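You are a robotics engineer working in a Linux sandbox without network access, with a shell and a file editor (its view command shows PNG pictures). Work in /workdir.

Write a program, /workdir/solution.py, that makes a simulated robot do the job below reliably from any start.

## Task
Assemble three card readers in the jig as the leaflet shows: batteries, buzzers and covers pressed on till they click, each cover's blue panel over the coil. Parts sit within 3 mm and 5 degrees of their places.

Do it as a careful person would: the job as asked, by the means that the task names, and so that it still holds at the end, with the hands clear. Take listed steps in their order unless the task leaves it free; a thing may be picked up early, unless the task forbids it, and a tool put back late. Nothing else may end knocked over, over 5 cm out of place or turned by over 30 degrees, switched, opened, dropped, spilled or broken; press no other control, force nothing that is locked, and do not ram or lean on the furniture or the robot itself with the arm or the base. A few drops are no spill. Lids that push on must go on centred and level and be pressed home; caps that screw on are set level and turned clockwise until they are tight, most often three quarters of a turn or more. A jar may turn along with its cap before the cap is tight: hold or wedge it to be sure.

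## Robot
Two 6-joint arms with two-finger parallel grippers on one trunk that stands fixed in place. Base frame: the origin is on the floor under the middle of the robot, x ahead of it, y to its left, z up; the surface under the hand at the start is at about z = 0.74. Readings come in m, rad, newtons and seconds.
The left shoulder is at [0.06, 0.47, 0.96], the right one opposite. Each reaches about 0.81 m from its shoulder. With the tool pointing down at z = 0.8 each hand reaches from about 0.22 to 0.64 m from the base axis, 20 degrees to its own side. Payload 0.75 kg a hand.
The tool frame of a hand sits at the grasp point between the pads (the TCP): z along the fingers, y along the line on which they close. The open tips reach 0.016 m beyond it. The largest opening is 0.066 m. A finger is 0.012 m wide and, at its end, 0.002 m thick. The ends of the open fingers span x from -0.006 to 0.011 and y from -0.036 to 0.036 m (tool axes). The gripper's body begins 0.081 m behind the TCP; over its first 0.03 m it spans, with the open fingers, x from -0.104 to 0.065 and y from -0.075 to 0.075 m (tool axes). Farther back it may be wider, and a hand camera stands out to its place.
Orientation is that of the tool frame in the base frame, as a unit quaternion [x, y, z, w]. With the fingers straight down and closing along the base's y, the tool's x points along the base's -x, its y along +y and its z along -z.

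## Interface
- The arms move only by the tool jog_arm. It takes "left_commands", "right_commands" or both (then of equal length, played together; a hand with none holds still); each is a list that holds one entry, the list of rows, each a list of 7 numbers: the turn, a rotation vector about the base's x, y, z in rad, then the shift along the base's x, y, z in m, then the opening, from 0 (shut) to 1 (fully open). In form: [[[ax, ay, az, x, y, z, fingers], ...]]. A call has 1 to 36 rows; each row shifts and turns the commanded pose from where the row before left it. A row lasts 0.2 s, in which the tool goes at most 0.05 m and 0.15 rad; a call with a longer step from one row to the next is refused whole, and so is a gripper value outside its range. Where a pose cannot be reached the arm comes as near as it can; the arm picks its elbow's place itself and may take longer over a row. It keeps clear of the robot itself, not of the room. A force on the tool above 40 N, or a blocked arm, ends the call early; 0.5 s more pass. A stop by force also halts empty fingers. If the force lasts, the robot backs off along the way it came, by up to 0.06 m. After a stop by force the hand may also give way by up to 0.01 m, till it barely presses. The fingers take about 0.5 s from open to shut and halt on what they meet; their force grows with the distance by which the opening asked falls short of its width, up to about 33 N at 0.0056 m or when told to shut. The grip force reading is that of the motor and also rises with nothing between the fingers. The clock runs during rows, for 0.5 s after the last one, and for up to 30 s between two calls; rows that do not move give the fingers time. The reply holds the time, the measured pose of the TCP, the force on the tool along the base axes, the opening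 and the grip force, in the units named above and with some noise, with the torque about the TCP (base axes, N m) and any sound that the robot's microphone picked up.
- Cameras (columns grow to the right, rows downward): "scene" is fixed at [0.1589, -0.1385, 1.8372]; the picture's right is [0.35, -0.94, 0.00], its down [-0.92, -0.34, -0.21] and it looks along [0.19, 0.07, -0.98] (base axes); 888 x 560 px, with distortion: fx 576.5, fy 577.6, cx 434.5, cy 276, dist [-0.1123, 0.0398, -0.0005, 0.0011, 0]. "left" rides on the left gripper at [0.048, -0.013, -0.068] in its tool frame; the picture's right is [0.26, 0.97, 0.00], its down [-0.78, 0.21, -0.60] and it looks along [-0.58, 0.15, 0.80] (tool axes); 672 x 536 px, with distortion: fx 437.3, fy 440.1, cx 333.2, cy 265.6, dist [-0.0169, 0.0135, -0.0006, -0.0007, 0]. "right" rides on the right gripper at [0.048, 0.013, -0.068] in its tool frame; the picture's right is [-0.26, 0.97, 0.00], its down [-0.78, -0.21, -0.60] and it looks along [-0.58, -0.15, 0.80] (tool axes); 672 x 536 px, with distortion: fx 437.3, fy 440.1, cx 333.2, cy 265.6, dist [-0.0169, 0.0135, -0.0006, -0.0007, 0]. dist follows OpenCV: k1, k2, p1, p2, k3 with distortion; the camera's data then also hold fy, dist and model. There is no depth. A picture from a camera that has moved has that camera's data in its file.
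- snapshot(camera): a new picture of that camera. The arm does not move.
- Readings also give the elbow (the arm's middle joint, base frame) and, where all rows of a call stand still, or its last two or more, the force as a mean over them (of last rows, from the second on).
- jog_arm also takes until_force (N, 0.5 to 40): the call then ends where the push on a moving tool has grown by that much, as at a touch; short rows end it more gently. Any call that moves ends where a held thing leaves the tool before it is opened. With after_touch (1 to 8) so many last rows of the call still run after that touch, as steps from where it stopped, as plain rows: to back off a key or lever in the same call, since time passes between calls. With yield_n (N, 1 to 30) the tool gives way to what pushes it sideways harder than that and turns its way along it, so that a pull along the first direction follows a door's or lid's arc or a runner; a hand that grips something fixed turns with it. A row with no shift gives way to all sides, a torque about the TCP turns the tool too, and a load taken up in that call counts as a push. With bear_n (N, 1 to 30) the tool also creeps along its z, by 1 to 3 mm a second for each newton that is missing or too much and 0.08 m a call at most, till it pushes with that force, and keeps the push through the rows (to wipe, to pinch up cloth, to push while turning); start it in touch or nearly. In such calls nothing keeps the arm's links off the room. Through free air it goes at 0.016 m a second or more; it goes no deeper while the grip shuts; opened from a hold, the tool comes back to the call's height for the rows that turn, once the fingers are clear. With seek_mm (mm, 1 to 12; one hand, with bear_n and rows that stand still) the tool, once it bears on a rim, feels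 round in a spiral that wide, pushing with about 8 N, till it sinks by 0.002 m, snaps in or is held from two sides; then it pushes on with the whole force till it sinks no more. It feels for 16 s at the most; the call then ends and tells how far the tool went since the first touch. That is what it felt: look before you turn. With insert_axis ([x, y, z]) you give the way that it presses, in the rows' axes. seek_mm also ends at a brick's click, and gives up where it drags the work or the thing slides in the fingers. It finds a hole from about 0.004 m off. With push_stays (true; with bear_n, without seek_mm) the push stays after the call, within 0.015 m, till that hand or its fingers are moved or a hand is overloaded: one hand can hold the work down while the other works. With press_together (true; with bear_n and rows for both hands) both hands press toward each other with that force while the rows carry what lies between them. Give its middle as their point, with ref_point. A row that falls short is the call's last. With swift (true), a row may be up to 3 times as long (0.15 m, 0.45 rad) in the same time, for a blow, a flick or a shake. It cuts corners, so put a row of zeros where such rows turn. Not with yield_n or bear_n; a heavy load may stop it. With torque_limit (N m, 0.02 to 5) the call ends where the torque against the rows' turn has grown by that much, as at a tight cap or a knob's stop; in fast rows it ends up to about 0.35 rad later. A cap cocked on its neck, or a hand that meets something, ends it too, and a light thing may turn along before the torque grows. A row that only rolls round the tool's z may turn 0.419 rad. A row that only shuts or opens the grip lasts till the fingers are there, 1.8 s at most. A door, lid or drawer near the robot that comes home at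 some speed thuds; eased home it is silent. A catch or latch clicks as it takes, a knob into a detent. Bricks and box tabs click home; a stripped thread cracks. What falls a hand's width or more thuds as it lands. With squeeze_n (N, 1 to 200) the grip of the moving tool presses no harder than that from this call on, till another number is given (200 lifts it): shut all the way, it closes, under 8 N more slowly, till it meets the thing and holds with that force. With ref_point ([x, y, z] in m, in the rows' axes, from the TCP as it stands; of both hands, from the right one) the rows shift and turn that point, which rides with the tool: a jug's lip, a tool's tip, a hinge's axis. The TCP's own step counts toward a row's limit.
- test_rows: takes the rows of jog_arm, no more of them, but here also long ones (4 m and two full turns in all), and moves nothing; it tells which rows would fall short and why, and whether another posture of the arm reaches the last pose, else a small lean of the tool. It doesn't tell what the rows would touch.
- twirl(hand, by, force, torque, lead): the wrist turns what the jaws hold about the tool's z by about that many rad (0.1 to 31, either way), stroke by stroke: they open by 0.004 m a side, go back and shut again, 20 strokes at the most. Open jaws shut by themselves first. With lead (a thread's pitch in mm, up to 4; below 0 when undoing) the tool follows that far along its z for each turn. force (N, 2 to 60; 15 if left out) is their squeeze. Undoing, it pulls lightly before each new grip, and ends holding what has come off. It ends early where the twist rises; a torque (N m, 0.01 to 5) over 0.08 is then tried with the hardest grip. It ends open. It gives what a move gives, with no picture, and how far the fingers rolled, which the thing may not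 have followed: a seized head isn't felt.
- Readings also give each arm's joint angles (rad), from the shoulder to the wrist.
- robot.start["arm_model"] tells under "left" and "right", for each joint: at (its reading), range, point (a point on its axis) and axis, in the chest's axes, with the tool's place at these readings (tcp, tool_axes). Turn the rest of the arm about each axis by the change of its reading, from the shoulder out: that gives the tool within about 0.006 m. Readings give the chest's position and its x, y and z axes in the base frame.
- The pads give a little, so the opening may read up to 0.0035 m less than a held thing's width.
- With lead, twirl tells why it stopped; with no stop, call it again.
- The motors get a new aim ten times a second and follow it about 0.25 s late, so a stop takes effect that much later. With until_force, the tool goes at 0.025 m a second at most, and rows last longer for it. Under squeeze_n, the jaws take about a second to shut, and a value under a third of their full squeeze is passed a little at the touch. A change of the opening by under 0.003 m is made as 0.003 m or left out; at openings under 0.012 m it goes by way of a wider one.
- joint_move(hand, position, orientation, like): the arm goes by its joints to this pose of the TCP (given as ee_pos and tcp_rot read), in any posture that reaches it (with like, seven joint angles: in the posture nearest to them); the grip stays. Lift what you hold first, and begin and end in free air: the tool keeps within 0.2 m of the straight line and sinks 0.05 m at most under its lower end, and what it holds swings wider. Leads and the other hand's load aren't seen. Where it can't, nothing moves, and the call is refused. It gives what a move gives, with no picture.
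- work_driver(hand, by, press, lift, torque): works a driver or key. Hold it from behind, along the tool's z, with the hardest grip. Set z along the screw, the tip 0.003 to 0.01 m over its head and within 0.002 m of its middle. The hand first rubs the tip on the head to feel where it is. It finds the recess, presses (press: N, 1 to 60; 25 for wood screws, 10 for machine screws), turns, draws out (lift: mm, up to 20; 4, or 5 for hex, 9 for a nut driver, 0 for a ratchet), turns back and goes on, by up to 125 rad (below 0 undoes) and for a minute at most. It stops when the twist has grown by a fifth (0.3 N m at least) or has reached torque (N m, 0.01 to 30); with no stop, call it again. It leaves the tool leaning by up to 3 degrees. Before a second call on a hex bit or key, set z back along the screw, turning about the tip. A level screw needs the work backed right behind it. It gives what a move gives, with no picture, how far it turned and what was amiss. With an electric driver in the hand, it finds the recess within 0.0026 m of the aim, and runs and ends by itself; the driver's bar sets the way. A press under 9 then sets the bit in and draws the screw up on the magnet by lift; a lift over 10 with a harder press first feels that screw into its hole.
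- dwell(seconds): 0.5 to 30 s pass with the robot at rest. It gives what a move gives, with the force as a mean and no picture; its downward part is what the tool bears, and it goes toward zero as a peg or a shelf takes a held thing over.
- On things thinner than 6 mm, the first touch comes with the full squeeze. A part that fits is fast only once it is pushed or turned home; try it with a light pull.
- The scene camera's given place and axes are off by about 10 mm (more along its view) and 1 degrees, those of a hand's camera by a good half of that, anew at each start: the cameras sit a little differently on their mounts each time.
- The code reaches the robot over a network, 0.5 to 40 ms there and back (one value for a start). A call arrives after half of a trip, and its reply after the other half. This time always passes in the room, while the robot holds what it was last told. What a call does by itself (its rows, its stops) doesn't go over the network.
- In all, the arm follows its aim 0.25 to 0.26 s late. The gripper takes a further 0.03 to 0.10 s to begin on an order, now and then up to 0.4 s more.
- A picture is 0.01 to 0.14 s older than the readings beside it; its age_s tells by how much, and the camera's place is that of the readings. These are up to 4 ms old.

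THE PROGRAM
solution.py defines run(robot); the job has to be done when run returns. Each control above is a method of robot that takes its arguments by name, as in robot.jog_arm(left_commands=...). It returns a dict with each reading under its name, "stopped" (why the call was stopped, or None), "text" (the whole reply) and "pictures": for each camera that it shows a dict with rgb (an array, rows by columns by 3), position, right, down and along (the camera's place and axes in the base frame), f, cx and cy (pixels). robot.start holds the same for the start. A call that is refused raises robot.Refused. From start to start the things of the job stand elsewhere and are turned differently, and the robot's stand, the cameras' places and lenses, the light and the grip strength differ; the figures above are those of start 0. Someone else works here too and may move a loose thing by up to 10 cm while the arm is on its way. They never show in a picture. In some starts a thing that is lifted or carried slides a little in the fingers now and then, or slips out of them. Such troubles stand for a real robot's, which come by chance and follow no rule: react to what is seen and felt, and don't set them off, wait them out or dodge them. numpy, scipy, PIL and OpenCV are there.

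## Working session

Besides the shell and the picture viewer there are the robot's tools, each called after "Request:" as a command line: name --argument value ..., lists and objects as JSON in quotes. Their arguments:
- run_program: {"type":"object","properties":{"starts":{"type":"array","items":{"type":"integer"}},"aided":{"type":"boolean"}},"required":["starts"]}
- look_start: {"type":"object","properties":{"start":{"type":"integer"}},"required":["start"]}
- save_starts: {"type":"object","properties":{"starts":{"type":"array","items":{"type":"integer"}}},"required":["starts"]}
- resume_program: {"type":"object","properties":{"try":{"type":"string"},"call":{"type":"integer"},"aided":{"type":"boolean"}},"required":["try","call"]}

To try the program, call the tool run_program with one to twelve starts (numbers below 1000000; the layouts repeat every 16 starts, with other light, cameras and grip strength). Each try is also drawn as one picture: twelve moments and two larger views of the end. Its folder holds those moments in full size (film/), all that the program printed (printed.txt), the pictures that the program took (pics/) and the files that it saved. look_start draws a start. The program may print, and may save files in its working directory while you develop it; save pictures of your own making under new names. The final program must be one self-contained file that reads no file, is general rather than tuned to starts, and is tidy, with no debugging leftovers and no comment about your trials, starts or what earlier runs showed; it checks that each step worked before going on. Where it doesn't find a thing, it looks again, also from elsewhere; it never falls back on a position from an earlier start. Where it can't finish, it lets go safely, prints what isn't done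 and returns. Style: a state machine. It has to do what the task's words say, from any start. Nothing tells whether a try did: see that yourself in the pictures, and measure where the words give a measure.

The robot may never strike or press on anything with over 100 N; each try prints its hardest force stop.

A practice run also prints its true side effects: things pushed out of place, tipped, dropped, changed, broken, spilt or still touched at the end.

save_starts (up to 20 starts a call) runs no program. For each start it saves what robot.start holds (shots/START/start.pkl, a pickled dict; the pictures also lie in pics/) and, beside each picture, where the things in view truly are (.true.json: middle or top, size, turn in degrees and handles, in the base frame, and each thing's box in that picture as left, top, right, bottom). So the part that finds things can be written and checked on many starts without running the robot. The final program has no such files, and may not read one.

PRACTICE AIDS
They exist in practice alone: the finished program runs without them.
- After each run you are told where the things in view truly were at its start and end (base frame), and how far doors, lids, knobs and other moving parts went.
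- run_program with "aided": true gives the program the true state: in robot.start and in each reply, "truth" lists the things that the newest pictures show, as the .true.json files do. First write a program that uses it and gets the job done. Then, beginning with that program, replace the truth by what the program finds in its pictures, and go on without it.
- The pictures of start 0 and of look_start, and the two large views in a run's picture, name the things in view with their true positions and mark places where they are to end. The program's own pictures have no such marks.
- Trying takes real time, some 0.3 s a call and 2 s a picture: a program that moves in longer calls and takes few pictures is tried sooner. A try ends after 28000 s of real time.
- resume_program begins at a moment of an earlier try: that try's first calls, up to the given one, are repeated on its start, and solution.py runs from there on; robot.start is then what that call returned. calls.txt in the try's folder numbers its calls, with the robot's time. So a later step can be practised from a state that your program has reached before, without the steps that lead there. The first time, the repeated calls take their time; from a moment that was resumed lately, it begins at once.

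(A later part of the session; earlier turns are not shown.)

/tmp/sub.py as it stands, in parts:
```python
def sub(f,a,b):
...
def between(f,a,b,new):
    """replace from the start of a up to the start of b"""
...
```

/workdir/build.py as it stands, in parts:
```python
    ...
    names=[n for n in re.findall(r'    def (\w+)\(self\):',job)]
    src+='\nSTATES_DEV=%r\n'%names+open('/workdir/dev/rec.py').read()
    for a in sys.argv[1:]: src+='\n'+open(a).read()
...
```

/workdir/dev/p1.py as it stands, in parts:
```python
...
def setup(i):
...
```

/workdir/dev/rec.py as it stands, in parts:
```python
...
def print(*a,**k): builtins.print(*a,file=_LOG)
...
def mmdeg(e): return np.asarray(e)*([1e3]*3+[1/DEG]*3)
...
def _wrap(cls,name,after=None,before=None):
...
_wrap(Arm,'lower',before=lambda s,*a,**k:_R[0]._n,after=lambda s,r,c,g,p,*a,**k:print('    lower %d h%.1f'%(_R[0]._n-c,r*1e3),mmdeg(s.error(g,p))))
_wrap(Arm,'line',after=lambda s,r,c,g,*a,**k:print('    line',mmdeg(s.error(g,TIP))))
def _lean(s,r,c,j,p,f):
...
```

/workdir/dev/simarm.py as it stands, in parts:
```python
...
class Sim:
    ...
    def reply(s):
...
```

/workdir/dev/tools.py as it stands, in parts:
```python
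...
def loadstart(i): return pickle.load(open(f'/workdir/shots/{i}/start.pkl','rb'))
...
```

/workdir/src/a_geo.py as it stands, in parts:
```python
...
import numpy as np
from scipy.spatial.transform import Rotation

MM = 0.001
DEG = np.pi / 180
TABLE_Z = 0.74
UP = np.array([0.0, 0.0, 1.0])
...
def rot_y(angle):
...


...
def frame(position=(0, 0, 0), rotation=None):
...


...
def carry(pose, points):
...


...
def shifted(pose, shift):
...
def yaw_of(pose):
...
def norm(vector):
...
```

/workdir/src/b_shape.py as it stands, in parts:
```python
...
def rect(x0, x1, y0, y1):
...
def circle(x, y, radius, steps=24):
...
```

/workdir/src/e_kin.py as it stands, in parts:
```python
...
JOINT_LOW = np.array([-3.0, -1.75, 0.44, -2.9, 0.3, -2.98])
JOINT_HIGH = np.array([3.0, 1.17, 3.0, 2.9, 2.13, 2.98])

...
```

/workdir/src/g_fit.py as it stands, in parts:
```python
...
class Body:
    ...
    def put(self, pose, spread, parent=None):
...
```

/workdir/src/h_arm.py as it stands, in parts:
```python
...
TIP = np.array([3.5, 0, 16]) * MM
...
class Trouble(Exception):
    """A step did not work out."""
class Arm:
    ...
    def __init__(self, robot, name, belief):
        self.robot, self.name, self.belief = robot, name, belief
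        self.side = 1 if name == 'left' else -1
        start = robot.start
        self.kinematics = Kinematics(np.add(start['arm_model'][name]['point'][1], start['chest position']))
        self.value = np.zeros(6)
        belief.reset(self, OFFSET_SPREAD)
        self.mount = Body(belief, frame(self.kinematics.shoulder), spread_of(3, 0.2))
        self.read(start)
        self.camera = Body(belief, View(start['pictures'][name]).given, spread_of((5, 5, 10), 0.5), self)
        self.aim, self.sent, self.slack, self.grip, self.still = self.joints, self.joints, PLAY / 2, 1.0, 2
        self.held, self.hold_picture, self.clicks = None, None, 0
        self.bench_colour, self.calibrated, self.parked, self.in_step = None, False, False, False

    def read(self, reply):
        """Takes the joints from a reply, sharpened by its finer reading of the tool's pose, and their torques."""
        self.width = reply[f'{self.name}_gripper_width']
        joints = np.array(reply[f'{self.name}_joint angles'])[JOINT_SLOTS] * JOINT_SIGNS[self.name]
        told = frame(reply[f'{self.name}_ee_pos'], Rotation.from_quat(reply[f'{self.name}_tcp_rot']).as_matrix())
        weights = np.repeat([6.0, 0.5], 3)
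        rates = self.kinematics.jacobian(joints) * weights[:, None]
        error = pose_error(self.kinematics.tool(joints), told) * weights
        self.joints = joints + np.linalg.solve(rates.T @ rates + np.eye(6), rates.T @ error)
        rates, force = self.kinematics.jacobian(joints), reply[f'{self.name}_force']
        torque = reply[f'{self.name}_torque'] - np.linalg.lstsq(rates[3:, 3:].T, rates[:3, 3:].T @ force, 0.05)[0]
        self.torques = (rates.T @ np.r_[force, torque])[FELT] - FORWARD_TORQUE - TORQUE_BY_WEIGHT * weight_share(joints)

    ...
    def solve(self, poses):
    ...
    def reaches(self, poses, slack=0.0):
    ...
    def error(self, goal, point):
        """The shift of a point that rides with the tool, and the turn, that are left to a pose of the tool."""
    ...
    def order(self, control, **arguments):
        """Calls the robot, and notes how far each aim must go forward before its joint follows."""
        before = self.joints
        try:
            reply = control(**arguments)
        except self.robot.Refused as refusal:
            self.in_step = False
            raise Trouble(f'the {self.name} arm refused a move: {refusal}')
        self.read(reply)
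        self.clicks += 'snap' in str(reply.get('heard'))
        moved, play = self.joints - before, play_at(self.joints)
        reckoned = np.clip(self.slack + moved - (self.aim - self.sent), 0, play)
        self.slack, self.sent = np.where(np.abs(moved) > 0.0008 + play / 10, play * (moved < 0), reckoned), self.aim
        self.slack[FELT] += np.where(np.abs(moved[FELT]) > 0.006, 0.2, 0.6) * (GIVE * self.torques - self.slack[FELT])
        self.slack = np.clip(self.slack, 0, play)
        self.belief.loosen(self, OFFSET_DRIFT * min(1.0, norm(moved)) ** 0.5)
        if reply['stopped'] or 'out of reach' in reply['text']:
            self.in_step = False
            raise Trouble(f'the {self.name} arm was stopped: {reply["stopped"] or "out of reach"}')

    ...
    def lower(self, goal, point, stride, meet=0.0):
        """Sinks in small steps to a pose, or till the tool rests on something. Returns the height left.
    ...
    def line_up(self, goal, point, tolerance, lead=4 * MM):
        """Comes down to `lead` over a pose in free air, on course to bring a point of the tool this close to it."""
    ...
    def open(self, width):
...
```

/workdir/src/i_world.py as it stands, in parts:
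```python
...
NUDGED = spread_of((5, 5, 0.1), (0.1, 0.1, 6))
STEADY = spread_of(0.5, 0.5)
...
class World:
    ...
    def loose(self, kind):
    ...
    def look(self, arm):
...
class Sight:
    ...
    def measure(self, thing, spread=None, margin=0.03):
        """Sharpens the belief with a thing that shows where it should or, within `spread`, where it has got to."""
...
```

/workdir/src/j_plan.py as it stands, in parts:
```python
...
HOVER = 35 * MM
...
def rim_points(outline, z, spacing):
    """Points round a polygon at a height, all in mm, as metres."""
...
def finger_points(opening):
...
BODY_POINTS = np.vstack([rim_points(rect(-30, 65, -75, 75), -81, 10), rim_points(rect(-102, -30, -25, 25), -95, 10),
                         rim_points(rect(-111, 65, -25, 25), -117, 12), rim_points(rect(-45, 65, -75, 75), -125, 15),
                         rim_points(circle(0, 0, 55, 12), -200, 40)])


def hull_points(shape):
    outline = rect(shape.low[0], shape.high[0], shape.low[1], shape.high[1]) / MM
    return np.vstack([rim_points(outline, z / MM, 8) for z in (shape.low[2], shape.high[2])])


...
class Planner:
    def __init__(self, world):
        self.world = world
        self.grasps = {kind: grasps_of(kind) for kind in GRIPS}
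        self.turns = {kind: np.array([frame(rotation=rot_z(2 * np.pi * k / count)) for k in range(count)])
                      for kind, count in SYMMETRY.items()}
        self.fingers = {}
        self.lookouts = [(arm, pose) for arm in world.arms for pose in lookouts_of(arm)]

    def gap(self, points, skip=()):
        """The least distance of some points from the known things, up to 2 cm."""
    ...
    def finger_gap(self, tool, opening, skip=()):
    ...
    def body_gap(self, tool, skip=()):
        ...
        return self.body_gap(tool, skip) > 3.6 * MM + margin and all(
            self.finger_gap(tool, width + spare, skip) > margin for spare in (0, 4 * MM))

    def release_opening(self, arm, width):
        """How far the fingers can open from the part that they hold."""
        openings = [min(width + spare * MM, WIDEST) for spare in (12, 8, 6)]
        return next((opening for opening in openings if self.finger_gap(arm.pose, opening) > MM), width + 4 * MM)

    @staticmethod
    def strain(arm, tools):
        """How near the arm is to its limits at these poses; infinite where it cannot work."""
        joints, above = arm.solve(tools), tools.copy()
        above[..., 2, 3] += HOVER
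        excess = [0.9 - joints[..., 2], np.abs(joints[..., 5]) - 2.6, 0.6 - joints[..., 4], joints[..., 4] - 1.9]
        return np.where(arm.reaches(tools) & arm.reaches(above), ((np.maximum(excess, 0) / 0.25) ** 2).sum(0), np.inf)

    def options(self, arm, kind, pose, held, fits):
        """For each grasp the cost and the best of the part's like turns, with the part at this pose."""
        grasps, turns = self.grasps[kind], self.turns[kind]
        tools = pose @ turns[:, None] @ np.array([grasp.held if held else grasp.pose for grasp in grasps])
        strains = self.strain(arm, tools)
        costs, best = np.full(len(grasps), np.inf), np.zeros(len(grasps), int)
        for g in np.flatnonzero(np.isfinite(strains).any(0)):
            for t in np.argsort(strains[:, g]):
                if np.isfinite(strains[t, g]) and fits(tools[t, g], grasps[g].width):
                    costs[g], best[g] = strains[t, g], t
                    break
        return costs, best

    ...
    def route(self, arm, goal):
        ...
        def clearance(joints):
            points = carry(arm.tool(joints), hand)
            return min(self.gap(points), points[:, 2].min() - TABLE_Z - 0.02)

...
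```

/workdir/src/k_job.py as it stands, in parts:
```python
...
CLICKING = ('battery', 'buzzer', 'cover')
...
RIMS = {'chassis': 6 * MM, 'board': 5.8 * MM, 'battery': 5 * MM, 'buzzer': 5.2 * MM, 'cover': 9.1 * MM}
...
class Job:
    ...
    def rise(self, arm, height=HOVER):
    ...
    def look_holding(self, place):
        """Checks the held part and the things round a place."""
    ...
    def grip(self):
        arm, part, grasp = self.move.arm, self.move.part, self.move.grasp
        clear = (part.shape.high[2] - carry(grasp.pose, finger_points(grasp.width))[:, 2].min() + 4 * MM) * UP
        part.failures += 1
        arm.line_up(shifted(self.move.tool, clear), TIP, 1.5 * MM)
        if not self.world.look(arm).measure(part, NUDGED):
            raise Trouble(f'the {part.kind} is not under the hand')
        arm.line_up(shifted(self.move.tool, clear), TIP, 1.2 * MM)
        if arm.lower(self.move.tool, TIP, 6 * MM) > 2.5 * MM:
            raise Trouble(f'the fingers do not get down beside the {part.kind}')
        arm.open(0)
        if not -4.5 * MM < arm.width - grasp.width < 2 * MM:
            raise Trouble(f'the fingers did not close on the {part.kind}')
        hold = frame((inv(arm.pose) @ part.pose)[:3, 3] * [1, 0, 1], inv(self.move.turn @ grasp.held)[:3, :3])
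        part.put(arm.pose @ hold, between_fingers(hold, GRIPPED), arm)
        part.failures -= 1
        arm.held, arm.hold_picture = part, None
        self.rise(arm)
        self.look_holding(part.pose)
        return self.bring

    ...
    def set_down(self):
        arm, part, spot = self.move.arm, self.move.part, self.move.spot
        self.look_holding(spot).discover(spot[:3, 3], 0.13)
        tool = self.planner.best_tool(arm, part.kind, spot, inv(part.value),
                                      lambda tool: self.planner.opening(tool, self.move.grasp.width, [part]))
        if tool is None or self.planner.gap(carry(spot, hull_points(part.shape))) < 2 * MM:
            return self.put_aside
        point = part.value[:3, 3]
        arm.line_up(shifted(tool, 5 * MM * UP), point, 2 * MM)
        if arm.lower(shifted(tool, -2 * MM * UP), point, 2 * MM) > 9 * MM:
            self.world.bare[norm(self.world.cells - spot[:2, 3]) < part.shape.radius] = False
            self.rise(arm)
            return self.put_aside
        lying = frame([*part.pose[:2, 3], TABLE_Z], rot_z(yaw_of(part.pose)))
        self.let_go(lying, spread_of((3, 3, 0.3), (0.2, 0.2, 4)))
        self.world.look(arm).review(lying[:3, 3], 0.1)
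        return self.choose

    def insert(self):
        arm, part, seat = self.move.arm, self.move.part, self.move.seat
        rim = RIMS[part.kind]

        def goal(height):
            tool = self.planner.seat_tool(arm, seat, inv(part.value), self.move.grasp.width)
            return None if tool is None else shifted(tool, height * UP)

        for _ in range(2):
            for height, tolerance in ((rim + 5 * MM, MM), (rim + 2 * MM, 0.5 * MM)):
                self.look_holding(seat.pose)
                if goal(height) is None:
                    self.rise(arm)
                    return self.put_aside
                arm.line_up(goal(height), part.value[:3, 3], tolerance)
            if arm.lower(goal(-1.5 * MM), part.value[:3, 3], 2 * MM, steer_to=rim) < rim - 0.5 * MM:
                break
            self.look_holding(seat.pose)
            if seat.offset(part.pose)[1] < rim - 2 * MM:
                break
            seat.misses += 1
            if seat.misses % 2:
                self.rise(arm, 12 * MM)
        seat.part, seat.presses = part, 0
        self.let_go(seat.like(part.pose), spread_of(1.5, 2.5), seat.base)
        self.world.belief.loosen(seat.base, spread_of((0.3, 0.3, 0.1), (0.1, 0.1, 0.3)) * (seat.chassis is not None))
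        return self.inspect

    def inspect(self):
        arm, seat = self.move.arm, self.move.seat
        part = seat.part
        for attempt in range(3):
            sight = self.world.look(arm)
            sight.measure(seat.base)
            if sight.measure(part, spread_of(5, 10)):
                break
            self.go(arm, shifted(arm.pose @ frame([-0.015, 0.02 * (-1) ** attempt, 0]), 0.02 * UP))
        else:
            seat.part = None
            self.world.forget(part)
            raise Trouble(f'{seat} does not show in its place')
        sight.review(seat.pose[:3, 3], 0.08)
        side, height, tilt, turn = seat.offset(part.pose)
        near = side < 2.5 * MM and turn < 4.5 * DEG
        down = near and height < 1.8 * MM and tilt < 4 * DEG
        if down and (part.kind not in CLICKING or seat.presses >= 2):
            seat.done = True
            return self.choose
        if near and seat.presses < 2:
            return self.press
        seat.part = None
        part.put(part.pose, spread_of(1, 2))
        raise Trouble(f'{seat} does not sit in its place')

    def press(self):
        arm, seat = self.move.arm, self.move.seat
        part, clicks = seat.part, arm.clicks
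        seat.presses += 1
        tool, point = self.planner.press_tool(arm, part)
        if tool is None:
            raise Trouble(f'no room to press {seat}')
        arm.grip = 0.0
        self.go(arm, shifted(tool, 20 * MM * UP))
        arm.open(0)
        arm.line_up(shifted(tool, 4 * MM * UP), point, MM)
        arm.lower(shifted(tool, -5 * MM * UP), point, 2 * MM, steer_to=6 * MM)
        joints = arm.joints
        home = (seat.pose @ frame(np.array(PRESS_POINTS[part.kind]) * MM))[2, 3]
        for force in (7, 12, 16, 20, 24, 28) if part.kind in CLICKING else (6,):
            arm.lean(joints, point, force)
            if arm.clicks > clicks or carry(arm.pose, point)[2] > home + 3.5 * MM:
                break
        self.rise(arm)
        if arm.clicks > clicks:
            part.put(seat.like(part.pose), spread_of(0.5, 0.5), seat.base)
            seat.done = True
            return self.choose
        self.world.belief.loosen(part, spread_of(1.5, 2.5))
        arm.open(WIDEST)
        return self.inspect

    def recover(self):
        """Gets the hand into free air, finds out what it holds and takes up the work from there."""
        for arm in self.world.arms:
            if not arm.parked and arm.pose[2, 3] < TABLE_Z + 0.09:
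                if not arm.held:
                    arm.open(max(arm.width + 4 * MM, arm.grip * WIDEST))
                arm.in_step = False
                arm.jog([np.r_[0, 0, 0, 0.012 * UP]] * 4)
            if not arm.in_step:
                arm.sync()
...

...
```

```bash
cd /workdir && cat > /tmp/ed.py <<'EOF'
exec(open('/workdir/dev/sub.py').read())
K='src/k_job.py'; P='src/j_plan.py'
between(K,"        clear = (part.shape.high[2]","        arm.open(0)\n        if not -4.5",'''        top = part.shape.high[2] - carry(grasp.pose, finger_points(grasp.width))[:, 2].min()
        part.failures += 1
        arm.line_up(shifted(self.move.tool, top * UP), TIP, 2 * MM, 6 * MM)
        if not self.world.look(arm).measure(part, NUDGED):
            raise Trouble(f'the {part.kind} is not under the hand')
        arm.line_up(shifted(self.move.tool, top * UP), TIP, MM)
        if arm.lower(self.move.tool, TIP, 4 * MM, top / 2) > 2.5 * MM:
            raise Trouble(f'the fingers do not get down beside the {part.kind}')
''')
sub(K,"""        arm.line_up(shifted(tool, 5 * MM * UP), point, 2 * MM)
""","""        arm.line_up(tool, point, 2 * MM, 5 * MM)
""")
between(K,"            for height, tolerance in ((rim","            self.look_holding(seat.pose)\n            if seat.offset",'''            for tolerance, lead in ((1.5 * MM, 6.5 * MM), (0.6 * MM, 4 * MM)):
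                self.look_holding(seat.pose)
                if goal(rim) is None:
                    self.rise(arm)
                    return self.put_aside
                arm.line_up(goal(rim), part.value[:3, 3], tolerance, lead)
            if arm.lower(goal(-1.5 * MM), part.value[:3, 3], 2 * MM, rim + 1.5 * MM) < rim - 0.5 * MM:
                break
''')
sub(K,"""        arm, part, seat = self.move.arm, self.move.part, self.move.seat
        rim = RIMS[part.kind]
""","""        arm, part, seat = self.move.arm, self.move.part, self.move.seat
        rim, arm.clicked = RIMS[part.kind], False
""")
sub(K,"(part.kind not in CLICKING or seat.presses >= 2)","(part.kind not in CLICKING or arm.clicked or seat.presses >= 2)")
sub(K,"        part, clicks = seat.part, arm.clicks\n","        part, arm.clicked = seat.part, False\n")
sub(K,"""        arm.line_up(shifted(tool, 4 * MM * UP), point, MM)
        arm.lower(shifted(tool, -5 * MM * UP), point, 2 * MM, steer_to=6 * MM)
""","""        arm.line_up(tool, point, MM, 5 * MM)
        arm.lower(shifted(tool, -5 * MM * UP), point, 2 * MM, 5 * MM)
""")
sub(K,"(7, 12, 16, 20, 24, 28)","(7, 12, 16, 20, 24)")
sub(K,"if arm.clicks > clicks or carry","if arm.clicked or arm.load > 33 or carry")
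sub(K,"        if arm.clicks > clicks:","        if arm.clicked:")
sub(K,"""        arm, seat = self.move.arm, self.move.seat
        if arm.held and""","""        arm, seat = self.move.arm, self.move.seat
        if arm.held and""")
sub(K,'''        for arm in self.world.arms:
            if not arm.parked and arm.pose''','''        for arm in self.world.arms:
            if not arm.parked:
                self.planner.setbacks.append((arm, arm.pose))
            if not arm.parked and arm.pose''')
A='src/h_arm.py'
sub(A,"self.held, self.hold_picture, self.clicks = None, None, 0","self.held, self.hold_picture, self.clicked = None, None, False")
sub(A,"self.clicks += 'snap'","self.clicked |= 'snap'")
sub(A,"""        torque = reply[f'{self.name}_torque'] -""","""        self.load = norm(force)
        torque = reply[f'{self.name}_torque'] -""")
sub(P,"""def hull_points(""",'''BODY_CORNERS = BODY_POINTS[ConvexHull(BODY_POINTS).vertices]


def robot_gap(points):
    """How far each point is from the robot's platform and the bases of its arms."""
    x, y, z = np.moveaxis(points, -1, 0)
    return np.minimum(np.maximum(x - 0.18, z - 0.835), np.maximum(np.hypot(x - 0.06, np.abs(y) - 0.47) - 0.13, z - 1))


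def hull_points(''')
sub('src/a_geo.py',"from scipy.spatial.transform","from scipy.spatial import ConvexHull\nfrom scipy.spatial.transform")
between(P,"    @staticmethod\n    def strain","    def options",'''    def strain(self, arm, tools):
        """How near the arm is to its limits, or to where it had trouble, at these poses; infinite where it cannot work."""
        joints, above = arm.solve(tools), tools.copy()
        above[..., 2, 3] += HOVER
        room = robot_gap(HAND_CORNERS @ tools[..., :3, :3].swapaxes(-1, -2) + tools[..., None, :3, 3]).min(-1)
        excess = [0.9 - joints[..., 2], joints[..., 2] - 2.35, np.abs(joints[..., 5]) - 2.6, 0.6 - joints[..., 4],
                  joints[..., 4] - 1.9, 20 * (0.035 - room)]
        strain = ((np.maximum(excess, 0) / 0.25) ** 2).sum(0)
        for pose in [pose for hand, pose in self.setbacks if hand is arm]:
            turned = 3 - (tools[..., :3, :3] * pose[:3, :3]).sum((-1, -2))
            strain = strain + 1.5 * np.exp(-(norm(tools[..., :2, 3] - pose[:2, 3]) / 0.04) ** 2 - turned / 0.07)
        return np.where(arm.reaches(tools) & arm.reaches(above) & (room > 0.012), strain, np.inf)

''')
sub(P,"BODY_CORNERS = BODY_POINTS[ConvexHull(BODY_POINTS).vertices]\n\n\n","")
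sub(P,"""                         rim_points(circle(0, 0, 55, 12), -200, 40)])
""","""                         rim_points(circle(0, 0, 55, 12), -200, 40)])
HAND_CORNERS = np.vstack([rim_points(rect(-2, 9, -35, 35), 16, 99), rim_points(rect(-30, 65, -75, 75), -81, 99),
                          rim_points(rect(-102, -60, -25, 25), -95, 99), rim_points(rect(-111, 65, -25, 25), -117, 99)])
""")
sub('src/a_geo.py',"from scipy.spatial import ConvexHull\n","")
sub(P,"        self.fingers = {}\n","        self.fingers, self.setbacks = {}, []\n")
sub(P,"return min(self.gap(points), points[:, 2].min() - TABLE_Z - 0.02)","return min(self.gap(points), points[:, 2].min() - TABLE_Z - 0.02, robot_gap(points).min() - 0.005)")
sub('src/e_kin.py',"JOINT_HIGH = np.array([3.0, 1.17, 3.0,","JOINT_HIGH = np.array([3.0, 1.17, 2.7,")
sub('dev/rec.py',"_wrap(Arm,'line',after=lambda s,r,c,g,*a,**k:print('    line',mmdeg(s.error(g,TIP))))","_wrap(Arm,'line',after=lambda s,r,c,*a,**k:print('    line',mmdeg(s.error(a[-1],TIP))))")
EOF
python3 /tmp/ed.py; cat dev/rp.py; export OMP_NUM_THREADS=1 OPENBLAS_NUM_THREADS=1; (python3 dev/p1.py 0 1 2 3 4 5 6 7 > /tmp/a.txt & python3 dev/p1.py 8 9 10 11 12 13 14 15 > /tmp/b.txt; wait); cat /tmp/a.txt /tmp/b.txt
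```

```text
exec(open('/workdir/dev/tools.py').read())
import io
_G=globals()
def mmdeg(e): return np.asarray(e)*([1e3]*3+[1/DEG]*3)
_CELLS=np.dstack(np.meshgrid(*(np.arange(a,b,MAP_CELL) for a,b in zip(AREA_LOW,AREA_HIGH))))
class _U(pickle.Unpickler):
    def persistent_load(s,p):
        k,v=p
        return {'cls':lambda:_G[v],'shape':lambda:SHAPES[v],'robot':lambda:None,'planner':lambda:None,'cells':lambda:_CELLS,'unseen':lambda:np.ones(_CELLS.shape[:2])}[k]()
class Run:
    def __init__(s,name):
        s.dir=glob.glob(f'/workdir/runs/{name}')[0]; d=pickle.load(open(s.dir+'/log.pkl','rb')); s.log=d['log']; s.start=d['start']; s.end=d['end']
        s.by={e['n']:e for e in s.log}; s.snaps=[e['n'] for e in s.log if e['kind']=='snapshot']
        s.files=sorted([f for f in glob.glob(s.dir+'/pics/*.png') if int(os.path.basename(f).split('_')[0])>0],key=lambda f:int(os.path.basename(f).split('_')[0]))[-len(s.snaps):]
    def job(s,n):
        j=_U(io.BytesIO(s.by[n]['dump'] if n else s.end)).load(); return j
    def pic(s,n):
        e=s.by[n]; h=e['args']['camera']; p=dict(e['reply']['pictures'][h]); p['rgb']=cv2.imread(s.files[s.snaps.index(n)])[:,:,::-1].copy(); return h,p
    def sight(s,n):
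        j=s.job(n); h,p=s.pic(n); w=j.world; arm=w.arms[h=='right']; S=Sight(w,arm,p); S.job=j; return S
def overlay(S,things=None,f=1,poses=None,crop=None,flip=False):
    items=[]
    for k,th in enumerate(things or S.world.things):
        if S.shows(th):
            P=S.in_camera(th.pose) if poses is None else poses[k]
            o=Outline(S.view,[(th.shape,P)]+S.scene(th),0); px=S.view.pixels(carry(P,o.points))
            if len(px)==0: continue
            fo,no,w=o.match(S.view,P,3); ok=(np.abs(((fo-px)*no).sum(1))<1.2)&(w>0.1)
            items+=[(px[ok],(0,255,0)),(px[~ok],(0,0,255))]
    return draw(S.view,items,f,crop,flip)
def truth_at(R,n):
    for k in range(n,0,-1):
        t=R.by[k]['reply'].get('truth')
        if t: return t
    return R.start.get('truth',[])
def errs(j,T):
    out=[]
    for th in j.world.things:
        tt=[t for t in T if KIND.get(t['name'])==th.kind]
        if not tt or isinstance(th.parent,Arm): continue
        d=[norm(np.array(t['centre'][:2])-th.pose[:2,3]) for t in tt]; t=tt[np.argmin(d)]
        if min(d)>0.03: continue
        sd=np.sqrt(np.diag(th.belief.doubt(th.links(frame(th.pose[:3,3])))))
        out.append('%s %+.0f,%+.0f,%+.1f (%.1f,%.1f)'%(th.kind[:4],*(th.pose[:2,3]-t['centre'][:2])*1e3,(th.pose[2,3]-t['foot_top_z'][0])*1e3,sd[0]*1e3,sd[1]*1e3))
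    return out
def readq(r,h):
    K=KS[h]; joints=np.array(r[f'{h}_joint angles'])[JOINT_SLOTS]*JOINT_SIGNS[h]; told=toolpose(r,h); w=np.repeat([6.0,0.5],3)
    J=K.jacobian(joints)*w[:,None]; e=pose_error(K.tool(joints),told)*w
    return joints+np.linalg.solve(J.T@J+np.eye(6),J.T@e)
def motions(R):
    cmd={}; last={}; out=[]
    for e in R.log:
        a=e['args']
        if e['kind']=='joint_move':
            h=a['hand']; cmd[h]=frame(a['position'],Rotation.from_quat(a['orientation']).as_matrix()); last[h]=(KS[h].solve(cmd[h]),readq(e['reply'],h))
        elif e['kind']=='jog_arm':
            h='left' if 'left_commands' in a else 'right'; rows=np.array(a[h+'_commands'][0]); path=[]
            if h not in cmd: continue
            for r in rows: cmd[h]=frame(cmd[h][:3,3]+r[3:6],spin(r[:3])@cmd[h][:3,:3]); path.append(KS[h].solve(cmd[h]))
            q=readq(e['reply'],h); out.append(dict(n=e['n'],h=h,state=e['state'],rows=len(rows),path=np.array(path),aim=path[-1],q=q,aim0=last[h][0],q0=last[h][1],t=e['reply']['t'],grip=rows[-1,6])); last[h]=(path[-1],q)
    return out
0 jig [ 0.511 -0.042] 26s ch0L:-15/0.3/15 [ch L -30 0.39,-0.10] ch2R:0/0.0/10 [ch L 25 0.39,-0.10] ch1R:-20/0.3/15 bo0L:-20/0.7/15 [bo L 0 0.32,-0.01] bo2R:-5/0.0/5 [bo L 0 0.32,0.00] bo1R:-20/0.7/20 ba2R:0/0.0/0 ba0L:-10/0.1/5 ba1R:-15/0.2/10 bu2R:0/0.3/0 bu1R:-5/0.3/5 bu0R:-25/0.8/25 co2R:0/0.0/0 co1R:20/0.4/15 [co R 0 0.33,-0.08] co0L:-15/0.3/15
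1 jig [0.512 0.058] 24s ch0L:0/0.0/0 ch1L:-15/0.2/15 ch2L:-40/3.6/30 bo0L:0/0.0/0 bo1L:-20/0.8/15 [bo L -5 0.38,0.02] bo2R:-25/0.7/20 ba0L:0/0.0/0 ba1L:10/0.1/5 ba2R:-15/0.3/15 bu0L:0/0.3/0 bu2R:-10/0.4/10 bu1R:-25/1.0/25 co2R:-20/0.5/15 [co R 0 0.33,0.01] co0L:0/0.0/0 [co R 0 0.37,-0.01] co1L:-15/0.2/15
2 jig [0.511 0.06 ] 26s ch0L:0/0.0/0 ch1L:15/0.4/15 [ch L 15 0.39,-0.04] ch2R:-20/0.5/20 bo0L:0/0.0/0 bo1L:-15/0.9/15 [bo L 0 0.37,0.00] bo2R:-25/0.7/20 ba0L:0/0.0/0 ba1L:-5/0.0/5 ba2R:-15/0.3/15 bu0L:-5/0.3/0 bu2R:-10/0.4/10 bu1L:20/0.7/10 co2R:-20/0.5/15 [co R 0 0.33,-0.02] co0L:0/0.0/0 [co R 0 0.36,-0.07] co1L:-15/0.2/15
3 jig [0.509 0.007] 18s ch0L:-5/0.0/10 ch1L:20/3.8/25 [ch L -10 0.32,-0.05] ch2R:-10/0.1/10 bo0L:-10/0.1/10 bo1L:35/2.6/25 [bo L 0 0.32,-0.03] bo2R:-15/0.2/10 ba2R:-5/0.0/5 ba0L:-10/0.2/0 ba1R:-25/0.9/20 bu0L:0/0.3/0 bu2R:0/0.3/0 bu1L:-20/0.6/20 co2R:-10/0.1/10 co1R:-35/1.1/25 [co R -10 0.36,-0.03] co0L:-5/0.0/5
4 jig [ 0.561 -0.042] 23s ch0L:-30/0.8/25 [ch L 15 0.40,-0.05] ch2R:-10/0.1/15 [ch L -30 0.41,-0.08] ch1R:-30/1.0/25 bo0L:-35/1.2/25 [bo L 5 0.39,-0.01] bo2R:-15/0.2/15 [bo L 5 0.39,-0.01] bo1R:-35/1.4/30 ba2R:-10/0.1/5 ba0L:-20/0.4/15 ba1R:30/2.1/20 bu2R:0/0.3/5 bu1R:-15/0.6/15 bu0L:20/0.7/20 co2R:-10/0.1/10 co1R:-30/1.0/25 [co R 0 0.40,-0.09] co0L:-30/0.8/25
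5 jig [ 0.511 -0.091] 17s ch1R:15/0.2/10 ch0L:-30/1.0/25 [ch L -5 0.35,-0.03] ch2R:0/0.0/0 bo1R:-20/0.8/10 bo0L:35/2.7/25 [bo L -5 0.34,-0.05] bo2R:0/0.0/0 ba2R:0/0.0/0 ba1R:-5/0.0/5 ba0L:-20/0.3/15 bu1R:0/0.3/0 bu2R:0/0.3/0 bu0R:-15/0.5/15 co2R:0/0.0/0 co1R:10/0.1/5 co0R:-40/1.9/20
6 jig [ 0.461 -0.092] 24s ch0L:-20/0.4/15 [ch L 5 0.30,-0.03] ch1R:0/0.0/0 [ch L -10 0.30,-0.03] ch2R:0/0.0/10 bo1R:15/0.3/5 bo0L:20/1.6/15 [bo L 0 0.33,-0.03] bo2R:0/0.0/10 ba1R:0/0.0/0 ba2R:0/0.0/0 ba0R:-10/0.2/10 bu1R:0/0.3/0 bu2R:-5/0.3/0 bu0R:10/0.4/5 co1R:0/0.0/0 co2R:0/0.0/0 co0R:15/2.9/15
7 jig [ 0.51  -0.141] 37s [ch L -10 0.44,0.07] ch0R:-30/0.8/15 [ch L -15 0.49,0.07] ch1R:-35/1.2/0 [ch L -10 0.46,0.08] ch2R:-30/1.6/0 bo1R:-5/0.0/5 [bo L -5 0.46,0.05] bo0R:-25/0.5/15 [bo L -5 0.46,0.05] bo2R:-25/0.7/0 ba1R:0/0.0/0 ba2R:0/0.0/0 ba0R:-10/0.1/10 bu1R:0/0.3/0 bu2R:0/0.3/0 bu0R:-5/0.3/5 co1R:0/0.0/0 co2R:0/0.0/0 co0R:-10/2.0/15
8 jig [0.46  0.059] 20s ch0L:0/0.0/0 ch1L:0/0.0/10 ch2L:-35/3.0/20 bo0L:5/0.0/10 bo1L:5/0.6/10 [bo L -5 0.33,0.07] bo2R:-15/0.2/10 ba2R:-5/0.0/5 ba0L:10/0.4/0 ba1L:20/0.8/0 bu2R:0/0.3/0 bu0L:-15/0.5/0 bu1R:-20/0.6/20 co2R:-10/0.1/10 co1R:-40/3.1/25 [co R 0 0.33,0.01] co0L:0/0.0/0
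9 jig [ 0.51  -0.042] 31s ch0L:-15/0.3/15 [ch L 25 0.35,-0.09] ch2R:0/0.0/0 [ch L 25 0.36,-0.09] ch1R:-20/0.3/15 bo0L:-20/0.7/15 [bo L -15 0.32,-0.09] bo2R:-5/0.0/5 [bo L 15 0.33,-0.08] bo1R:-25/0.5/20 ba2R:0/0.0/0 ba0L:-5/0.0/5 ba1R:-15/0.2/10 bu2R:0/0.3/0 bu1R:-5/0.3/5 bu0R:-25/0.8/25 co2R:0/0.0/0 co1R:-20/0.3/15 [co R 0 0.33,-0.07] co0L:-15/0.3/15
10 jig [0.461 0.007] 25s ch0L:0/0.0/0 ch1L:-15/0.3/15 [ch L 15 0.29,-0.10] ch2R:0/0.0/5 bo0L:0/0.0/0 bo1L:20/1.7/15 [bo L -10 0.31,-0.08] bo2R:5/0.0/10 ba2R:0/0.0/0 ba0L:0/0.0/0 ba1L:-5/0.0/5 bu2R:0/0.3/0 bu1R:10/0.4/10 bu0L:15/0.6/0 co2R:0/0.0/0 co1R:-20/0.5/15 [co R 0 0.29,-0.02] co0L:0/0.0/0
11 jig [ 0.561 -0.141] 28s ch0R:50/8.1/25 [ch L 45 0.40,-0.14] ch2R:0/0.0/0 [ch L 45 0.40,-0.14] ch1R:-10/0.1/10 bo2R:-15/0.2/5 [bo L -25 0.41,-0.09] bo1R:-15/0.2/15 [bo L -30 0.42,-0.09] bo0R:-35/1.1/25 ba2R:0/0.0/0 ba1R:-30/0.7/5 [ba L 20 0.38,-0.08] ba0R:-25/0.7/20 bu1R:0/0.3/0 bu2R:0/0.3/0 bu0R:-15/0.5/15 co2R:0/0.0/0 co1R:-10/0.1/10 co0R:-30/0.8/25
12 jig [ 0.461 -0.092] 24s ch0L:-15/0.6/15 [ch L 0 0.41,0.13] ch1R:-35/1.1/0 [ch L 0 0.44,0.13] ch2R:-40/1.7/0 bo1R:15/0.3/0 bo0L:20/1.6/15 [bo L 5 0.29,-0.07] bo2R:0/0.0/0 ba1R:0/0.0/0 ba2R:0/0.0/0 ba0L:10/0.1/5 bu1R:0/0.3/0 bu2R:0/0.3/0 bu0R:-5/0.3/5 co1R:0/0.0/0 co2R:0/0.0/0 co0R:10/5.0/15
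13 jig [ 0.511 -0.042] 26s ch0L:-15/0.3/15 [ch L -10 0.33,-0.07] ch2R:0/0.0/5 [ch L 10 0.33,-0.07] ch1R:-20/0.3/15 bo0L:-20/0.7/15 [bo L 0 0.33,-0.03] bo2R:-5/0.0/5 [bo L 0 0.33,-0.03] bo1R:-25/0.5/20 ba2R:0/0.0/0 ba0L:10/0.1/5 ba1R:-15/0.2/10 bu2R:0/0.3/0 bu1R:-5/0.3/5 bu0L:-10/0.4/10 co2R:-5/0.0/0 co1R:-20/0.3/15 [co R -5 0.35,-0.03] co0L:-15/0.3/15
14 jig [ 0.562 -0.092] 24s ch0L:-40/3.3/35 [ch L 25 0.41,-0.08] ch2R:5/0.0/5 [ch L 20 0.41,-0.08] ch1R:-20/0.3/20 bo1R:-35/1.5/20 [bo L -15 0.40,-0.05] bo2R:-10/0.1/10 [bo L -20 0.39,-0.05] FAIL no way to bring a board to its place [ 0.39 -0.05] ba2R:0/0.0/0 ba1R:-15/0.3/15 ba0L:-35/2.0/25 bu2R:0/0.3/0 bu1R:-10/0.4/10 bu0R:-25/0.9/25 co2R:5/0.0/5 co1R:-20/0.3/15 FAIL no way to bring a cover to its place [ 0.713 -0.346]
15 jig [ 0.51  -0.042] 37s ch0L:-15/0.3/15 [bu R 0 0.40,-0.21] [ch L -15 0.32,-0.09] ch2R:0/0.0/0 [ch L 15 0.32,-0.09] ch1R:-20/0.3/15 bo0L:-20/0.7/15 [bo L -10 0.34,-0.06] bo2R:-5/0.0/5 [bo L 10 0.33,-0.07] bo1R:-25/0.5/20 ba2R:0/0.0/0 ba0L:10/0.1/5 ba1L:-30/0.8/25 bu2R:0/0.3/0 bu1R:-5/0.3/5 bu0L:20/0.7/10 co2R:0/0.0/0 co1R:-20/0.3/15 [co R 0 0.33,-0.08] co0L:-15/0.3/15
```

```bash
cd /workdir && cat > dev/p2.py <<'EOF'
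__name__='x'
exec(open('/workdir/dev/p1.py').read())
j=setup(14); w=j.world; P=j.planner
for t in w.things: print(t.kind,t.pose[:3,3],round(yaw_of(t.pose)/DEG))
c=[t for t in w.things if t.kind=='cover' and t.pose[0,3]>0.7][0]; arm=w.arms[1]
rows=[]
for g in P.grasps['cover']:
    tool=c.pose@g.pose; s=P.strain(arm,tool)
    if np.isfinite(s): rows.append([P.body_gap(tool,[c])*1e3,P.finger_gap(tool,g.width+0.005,[c])*1e3,s,g.cost,np.degrees(np.arcsin(-g.held[2,0])),yaw_of(g.held@frame(rotation=rot_y(np.pi)))/DEG,g.pose[1,3]*1e3,np.degrees(np.arcsin(g.pose[2,1]))])
rows=np.array(rows); print(np.round(rows[np.argsort(-rows[:,0])[:12]],1))
s=j.seats[0]; ch=w.loose('chassis')[0]; ch.put(s.pose,STEADY,s.base); s.part=ch; seat=j.seats[3]
for arm in w.arms:
  for g in P.grasps['board']:
    tool=seat.pose@g.held; q=arm.solve(tool)
    if q[2]>0.25: print(arm.name,np.round([np.degrees(np.arcsin(-g.held[2,0])),g.pose[1,3]*1e3,P.body_gap(tool)*1e3,P.finger_gap(tool,g.width)*1e3,P.finger_gap(tool,g.width+.004)*1e3,P.strain(arm,tool)],1),q)
EOF
python3 dev/p2.py
```

```text
jig [ 0.562 -0.092  0.74 ] -90
chassis [0.537 0.119 0.74 ] -80
board [0.413 0.228 0.751] -93
chassis [0.555 0.223 0.74 ] -115
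board [0.413 0.15  0.751] -88
chassis [0.536 0.383 0.74 ] 37
board [0.415 0.071 0.751] -89
battery [ 0.448 -0.211  0.74 ] -89
buzzer [ 0.338 -0.044  0.74 ] -162
cover [ 0.581 -0.294  0.74 ] -77
battery [ 0.362 -0.113  0.74 ] 86
buzzer [ 0.343 -0.303  0.74 ] 6
cover [ 0.713 -0.346  0.74 ] -163
battery [ 0.458 -0.052  0.74 ] 47
buzzer [ 0.409 -0.251  0.74 ] -144
cover [ 0.5  -0.52  0.74] 18
leaflet [ 0.729 -0.058  0.74 ] -91Traceback (most recent call last):
  File "/workdir/dev/p2.py", line 10, in <module>
    rows=np.array(rows); print(np.round(rows[np.argsort(-rows[:,0])[:12]],1))
                                                         ~~~~^^^^^
IndexError: too many indices for array: array is 1-dimensional, but 2 were indexed
```

```bash
cd /workdir && sed -i '/^rows=np.array(rows)/d' dev/p2.py && python3 dev/p2.py | tail -n +18
```

```text
left [ 45.  -10.4  20.    3.6   3.6   inf] [-0.904  1.319  0.414  0.725  0.993 -1.183]
left [ 45.  -14.4  20.    1.9   1.9   inf] [-0.909  1.288  0.479  0.742  0.972 -1.214]
left [45.  -5.4 20.   3.6  3.6  inf] [-0.897  1.387  0.278  0.695  1.041 -1.124]
left [ 50.  -11.5  20.    3.1   3.1   inf] [-0.921  1.265  0.57   0.885  0.907 -1.347]
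left [ 50.  -15.5  20.    1.4   1.5   inf] [-0.926  1.246  0.611  0.899  0.898 -1.372]
left [50.  -6.5 20.   3.6  3.6  inf] [-0.914  1.294  0.512  0.866  0.922 -1.313]
left [-40.  -18.7  20.    1.1   1.1   inf] [-0.898  1.355  0.318  0.608  1.075  2.056]
right [ 40.  -13.3  20.    2.6   2.6   inf] [ 0.886  1.33   0.353 -0.608  1.059  1.081]
right [ 45.  -10.4  20.    3.6   3.6   inf] [ 0.899  1.271  0.513 -0.747  0.952  1.219]
right [ 45.  -14.4  20.    1.9   1.9   inf] [ 0.904  1.248  0.561 -0.76   0.938  1.244]
right [45.  -5.4 20.   3.6  3.6  inf] [ 0.892  1.308  0.439 -0.727  0.976  1.182]
right [ 50.  -11.5  20.    3.1   3.1   inf] [ 0.916  1.234  0.636 -0.905  0.882  1.377]
right [ 50.  -15.5  20.    1.4   1.5   inf] [ 0.921  1.216  0.671 -0.918  0.875  1.399]
right [50.  -6.5 20.   3.6  3.6  inf] [ 0.909  1.257  0.587 -0.888  0.893  1.346]
right [-40.  -14.7  20.    2.4   2.4   inf] [ 0.887  1.324  0.38  -0.615  1.043 -2.045]
right [-40.  -18.7  20.    1.1   1.1   inf] [ 0.893  1.287  0.455 -0.63   1.015 -2.014]
```

```bash
cd /workdir && python3 - <<'EOF'
exec(open('/workdir/dev/tools.py').read())
for i in (0,14):
    m=loadstart(i)['arm_model']; print(m['right']['range'], m['right']['point'][1], m['left']['point'][1])
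import glob
mx=0
for f in glob.glob('runs/01[12]*/log.pkl'):
    try: L=pickle.load(open(f,'rb'))['log']
    except Exception as e: continue
    q=[max(l['reply']['left_joint angles'][1],l['reply']['right_joint angles'][1]) for l in L if 'left_joint angles' in l['reply']]
    print(f,max(q))
EOF
```

```text
[[-3.05433, 3.05433], [-1.81514, 1.22173], [0.0, 0.0], [0.03491, 3.10669], [-3.05433, 3.05433], [-1.8326, 2.19911], [-3.05433, 3.05433]] [0.06, -0.47, 0.0] [0.06, 0.47, 0.0]
[[-3.05433, 3.05433], [-1.81514, 1.22173], [0.0, 0.0], [0.03491, 3.10669], [-3.05433, 3.05433], [-1.8326, 2.19911], [-3.05433, 3.05433]] [0.06, -0.47, 0.0] [0.06, 0.47, 0.0]
runs/012_start7/log.pkl 1.159
runs/012_start4/log.pkl 1.108
runs/012_start0/log.pkl 1.023
runs/012_start8/log.pkl 1.124
```

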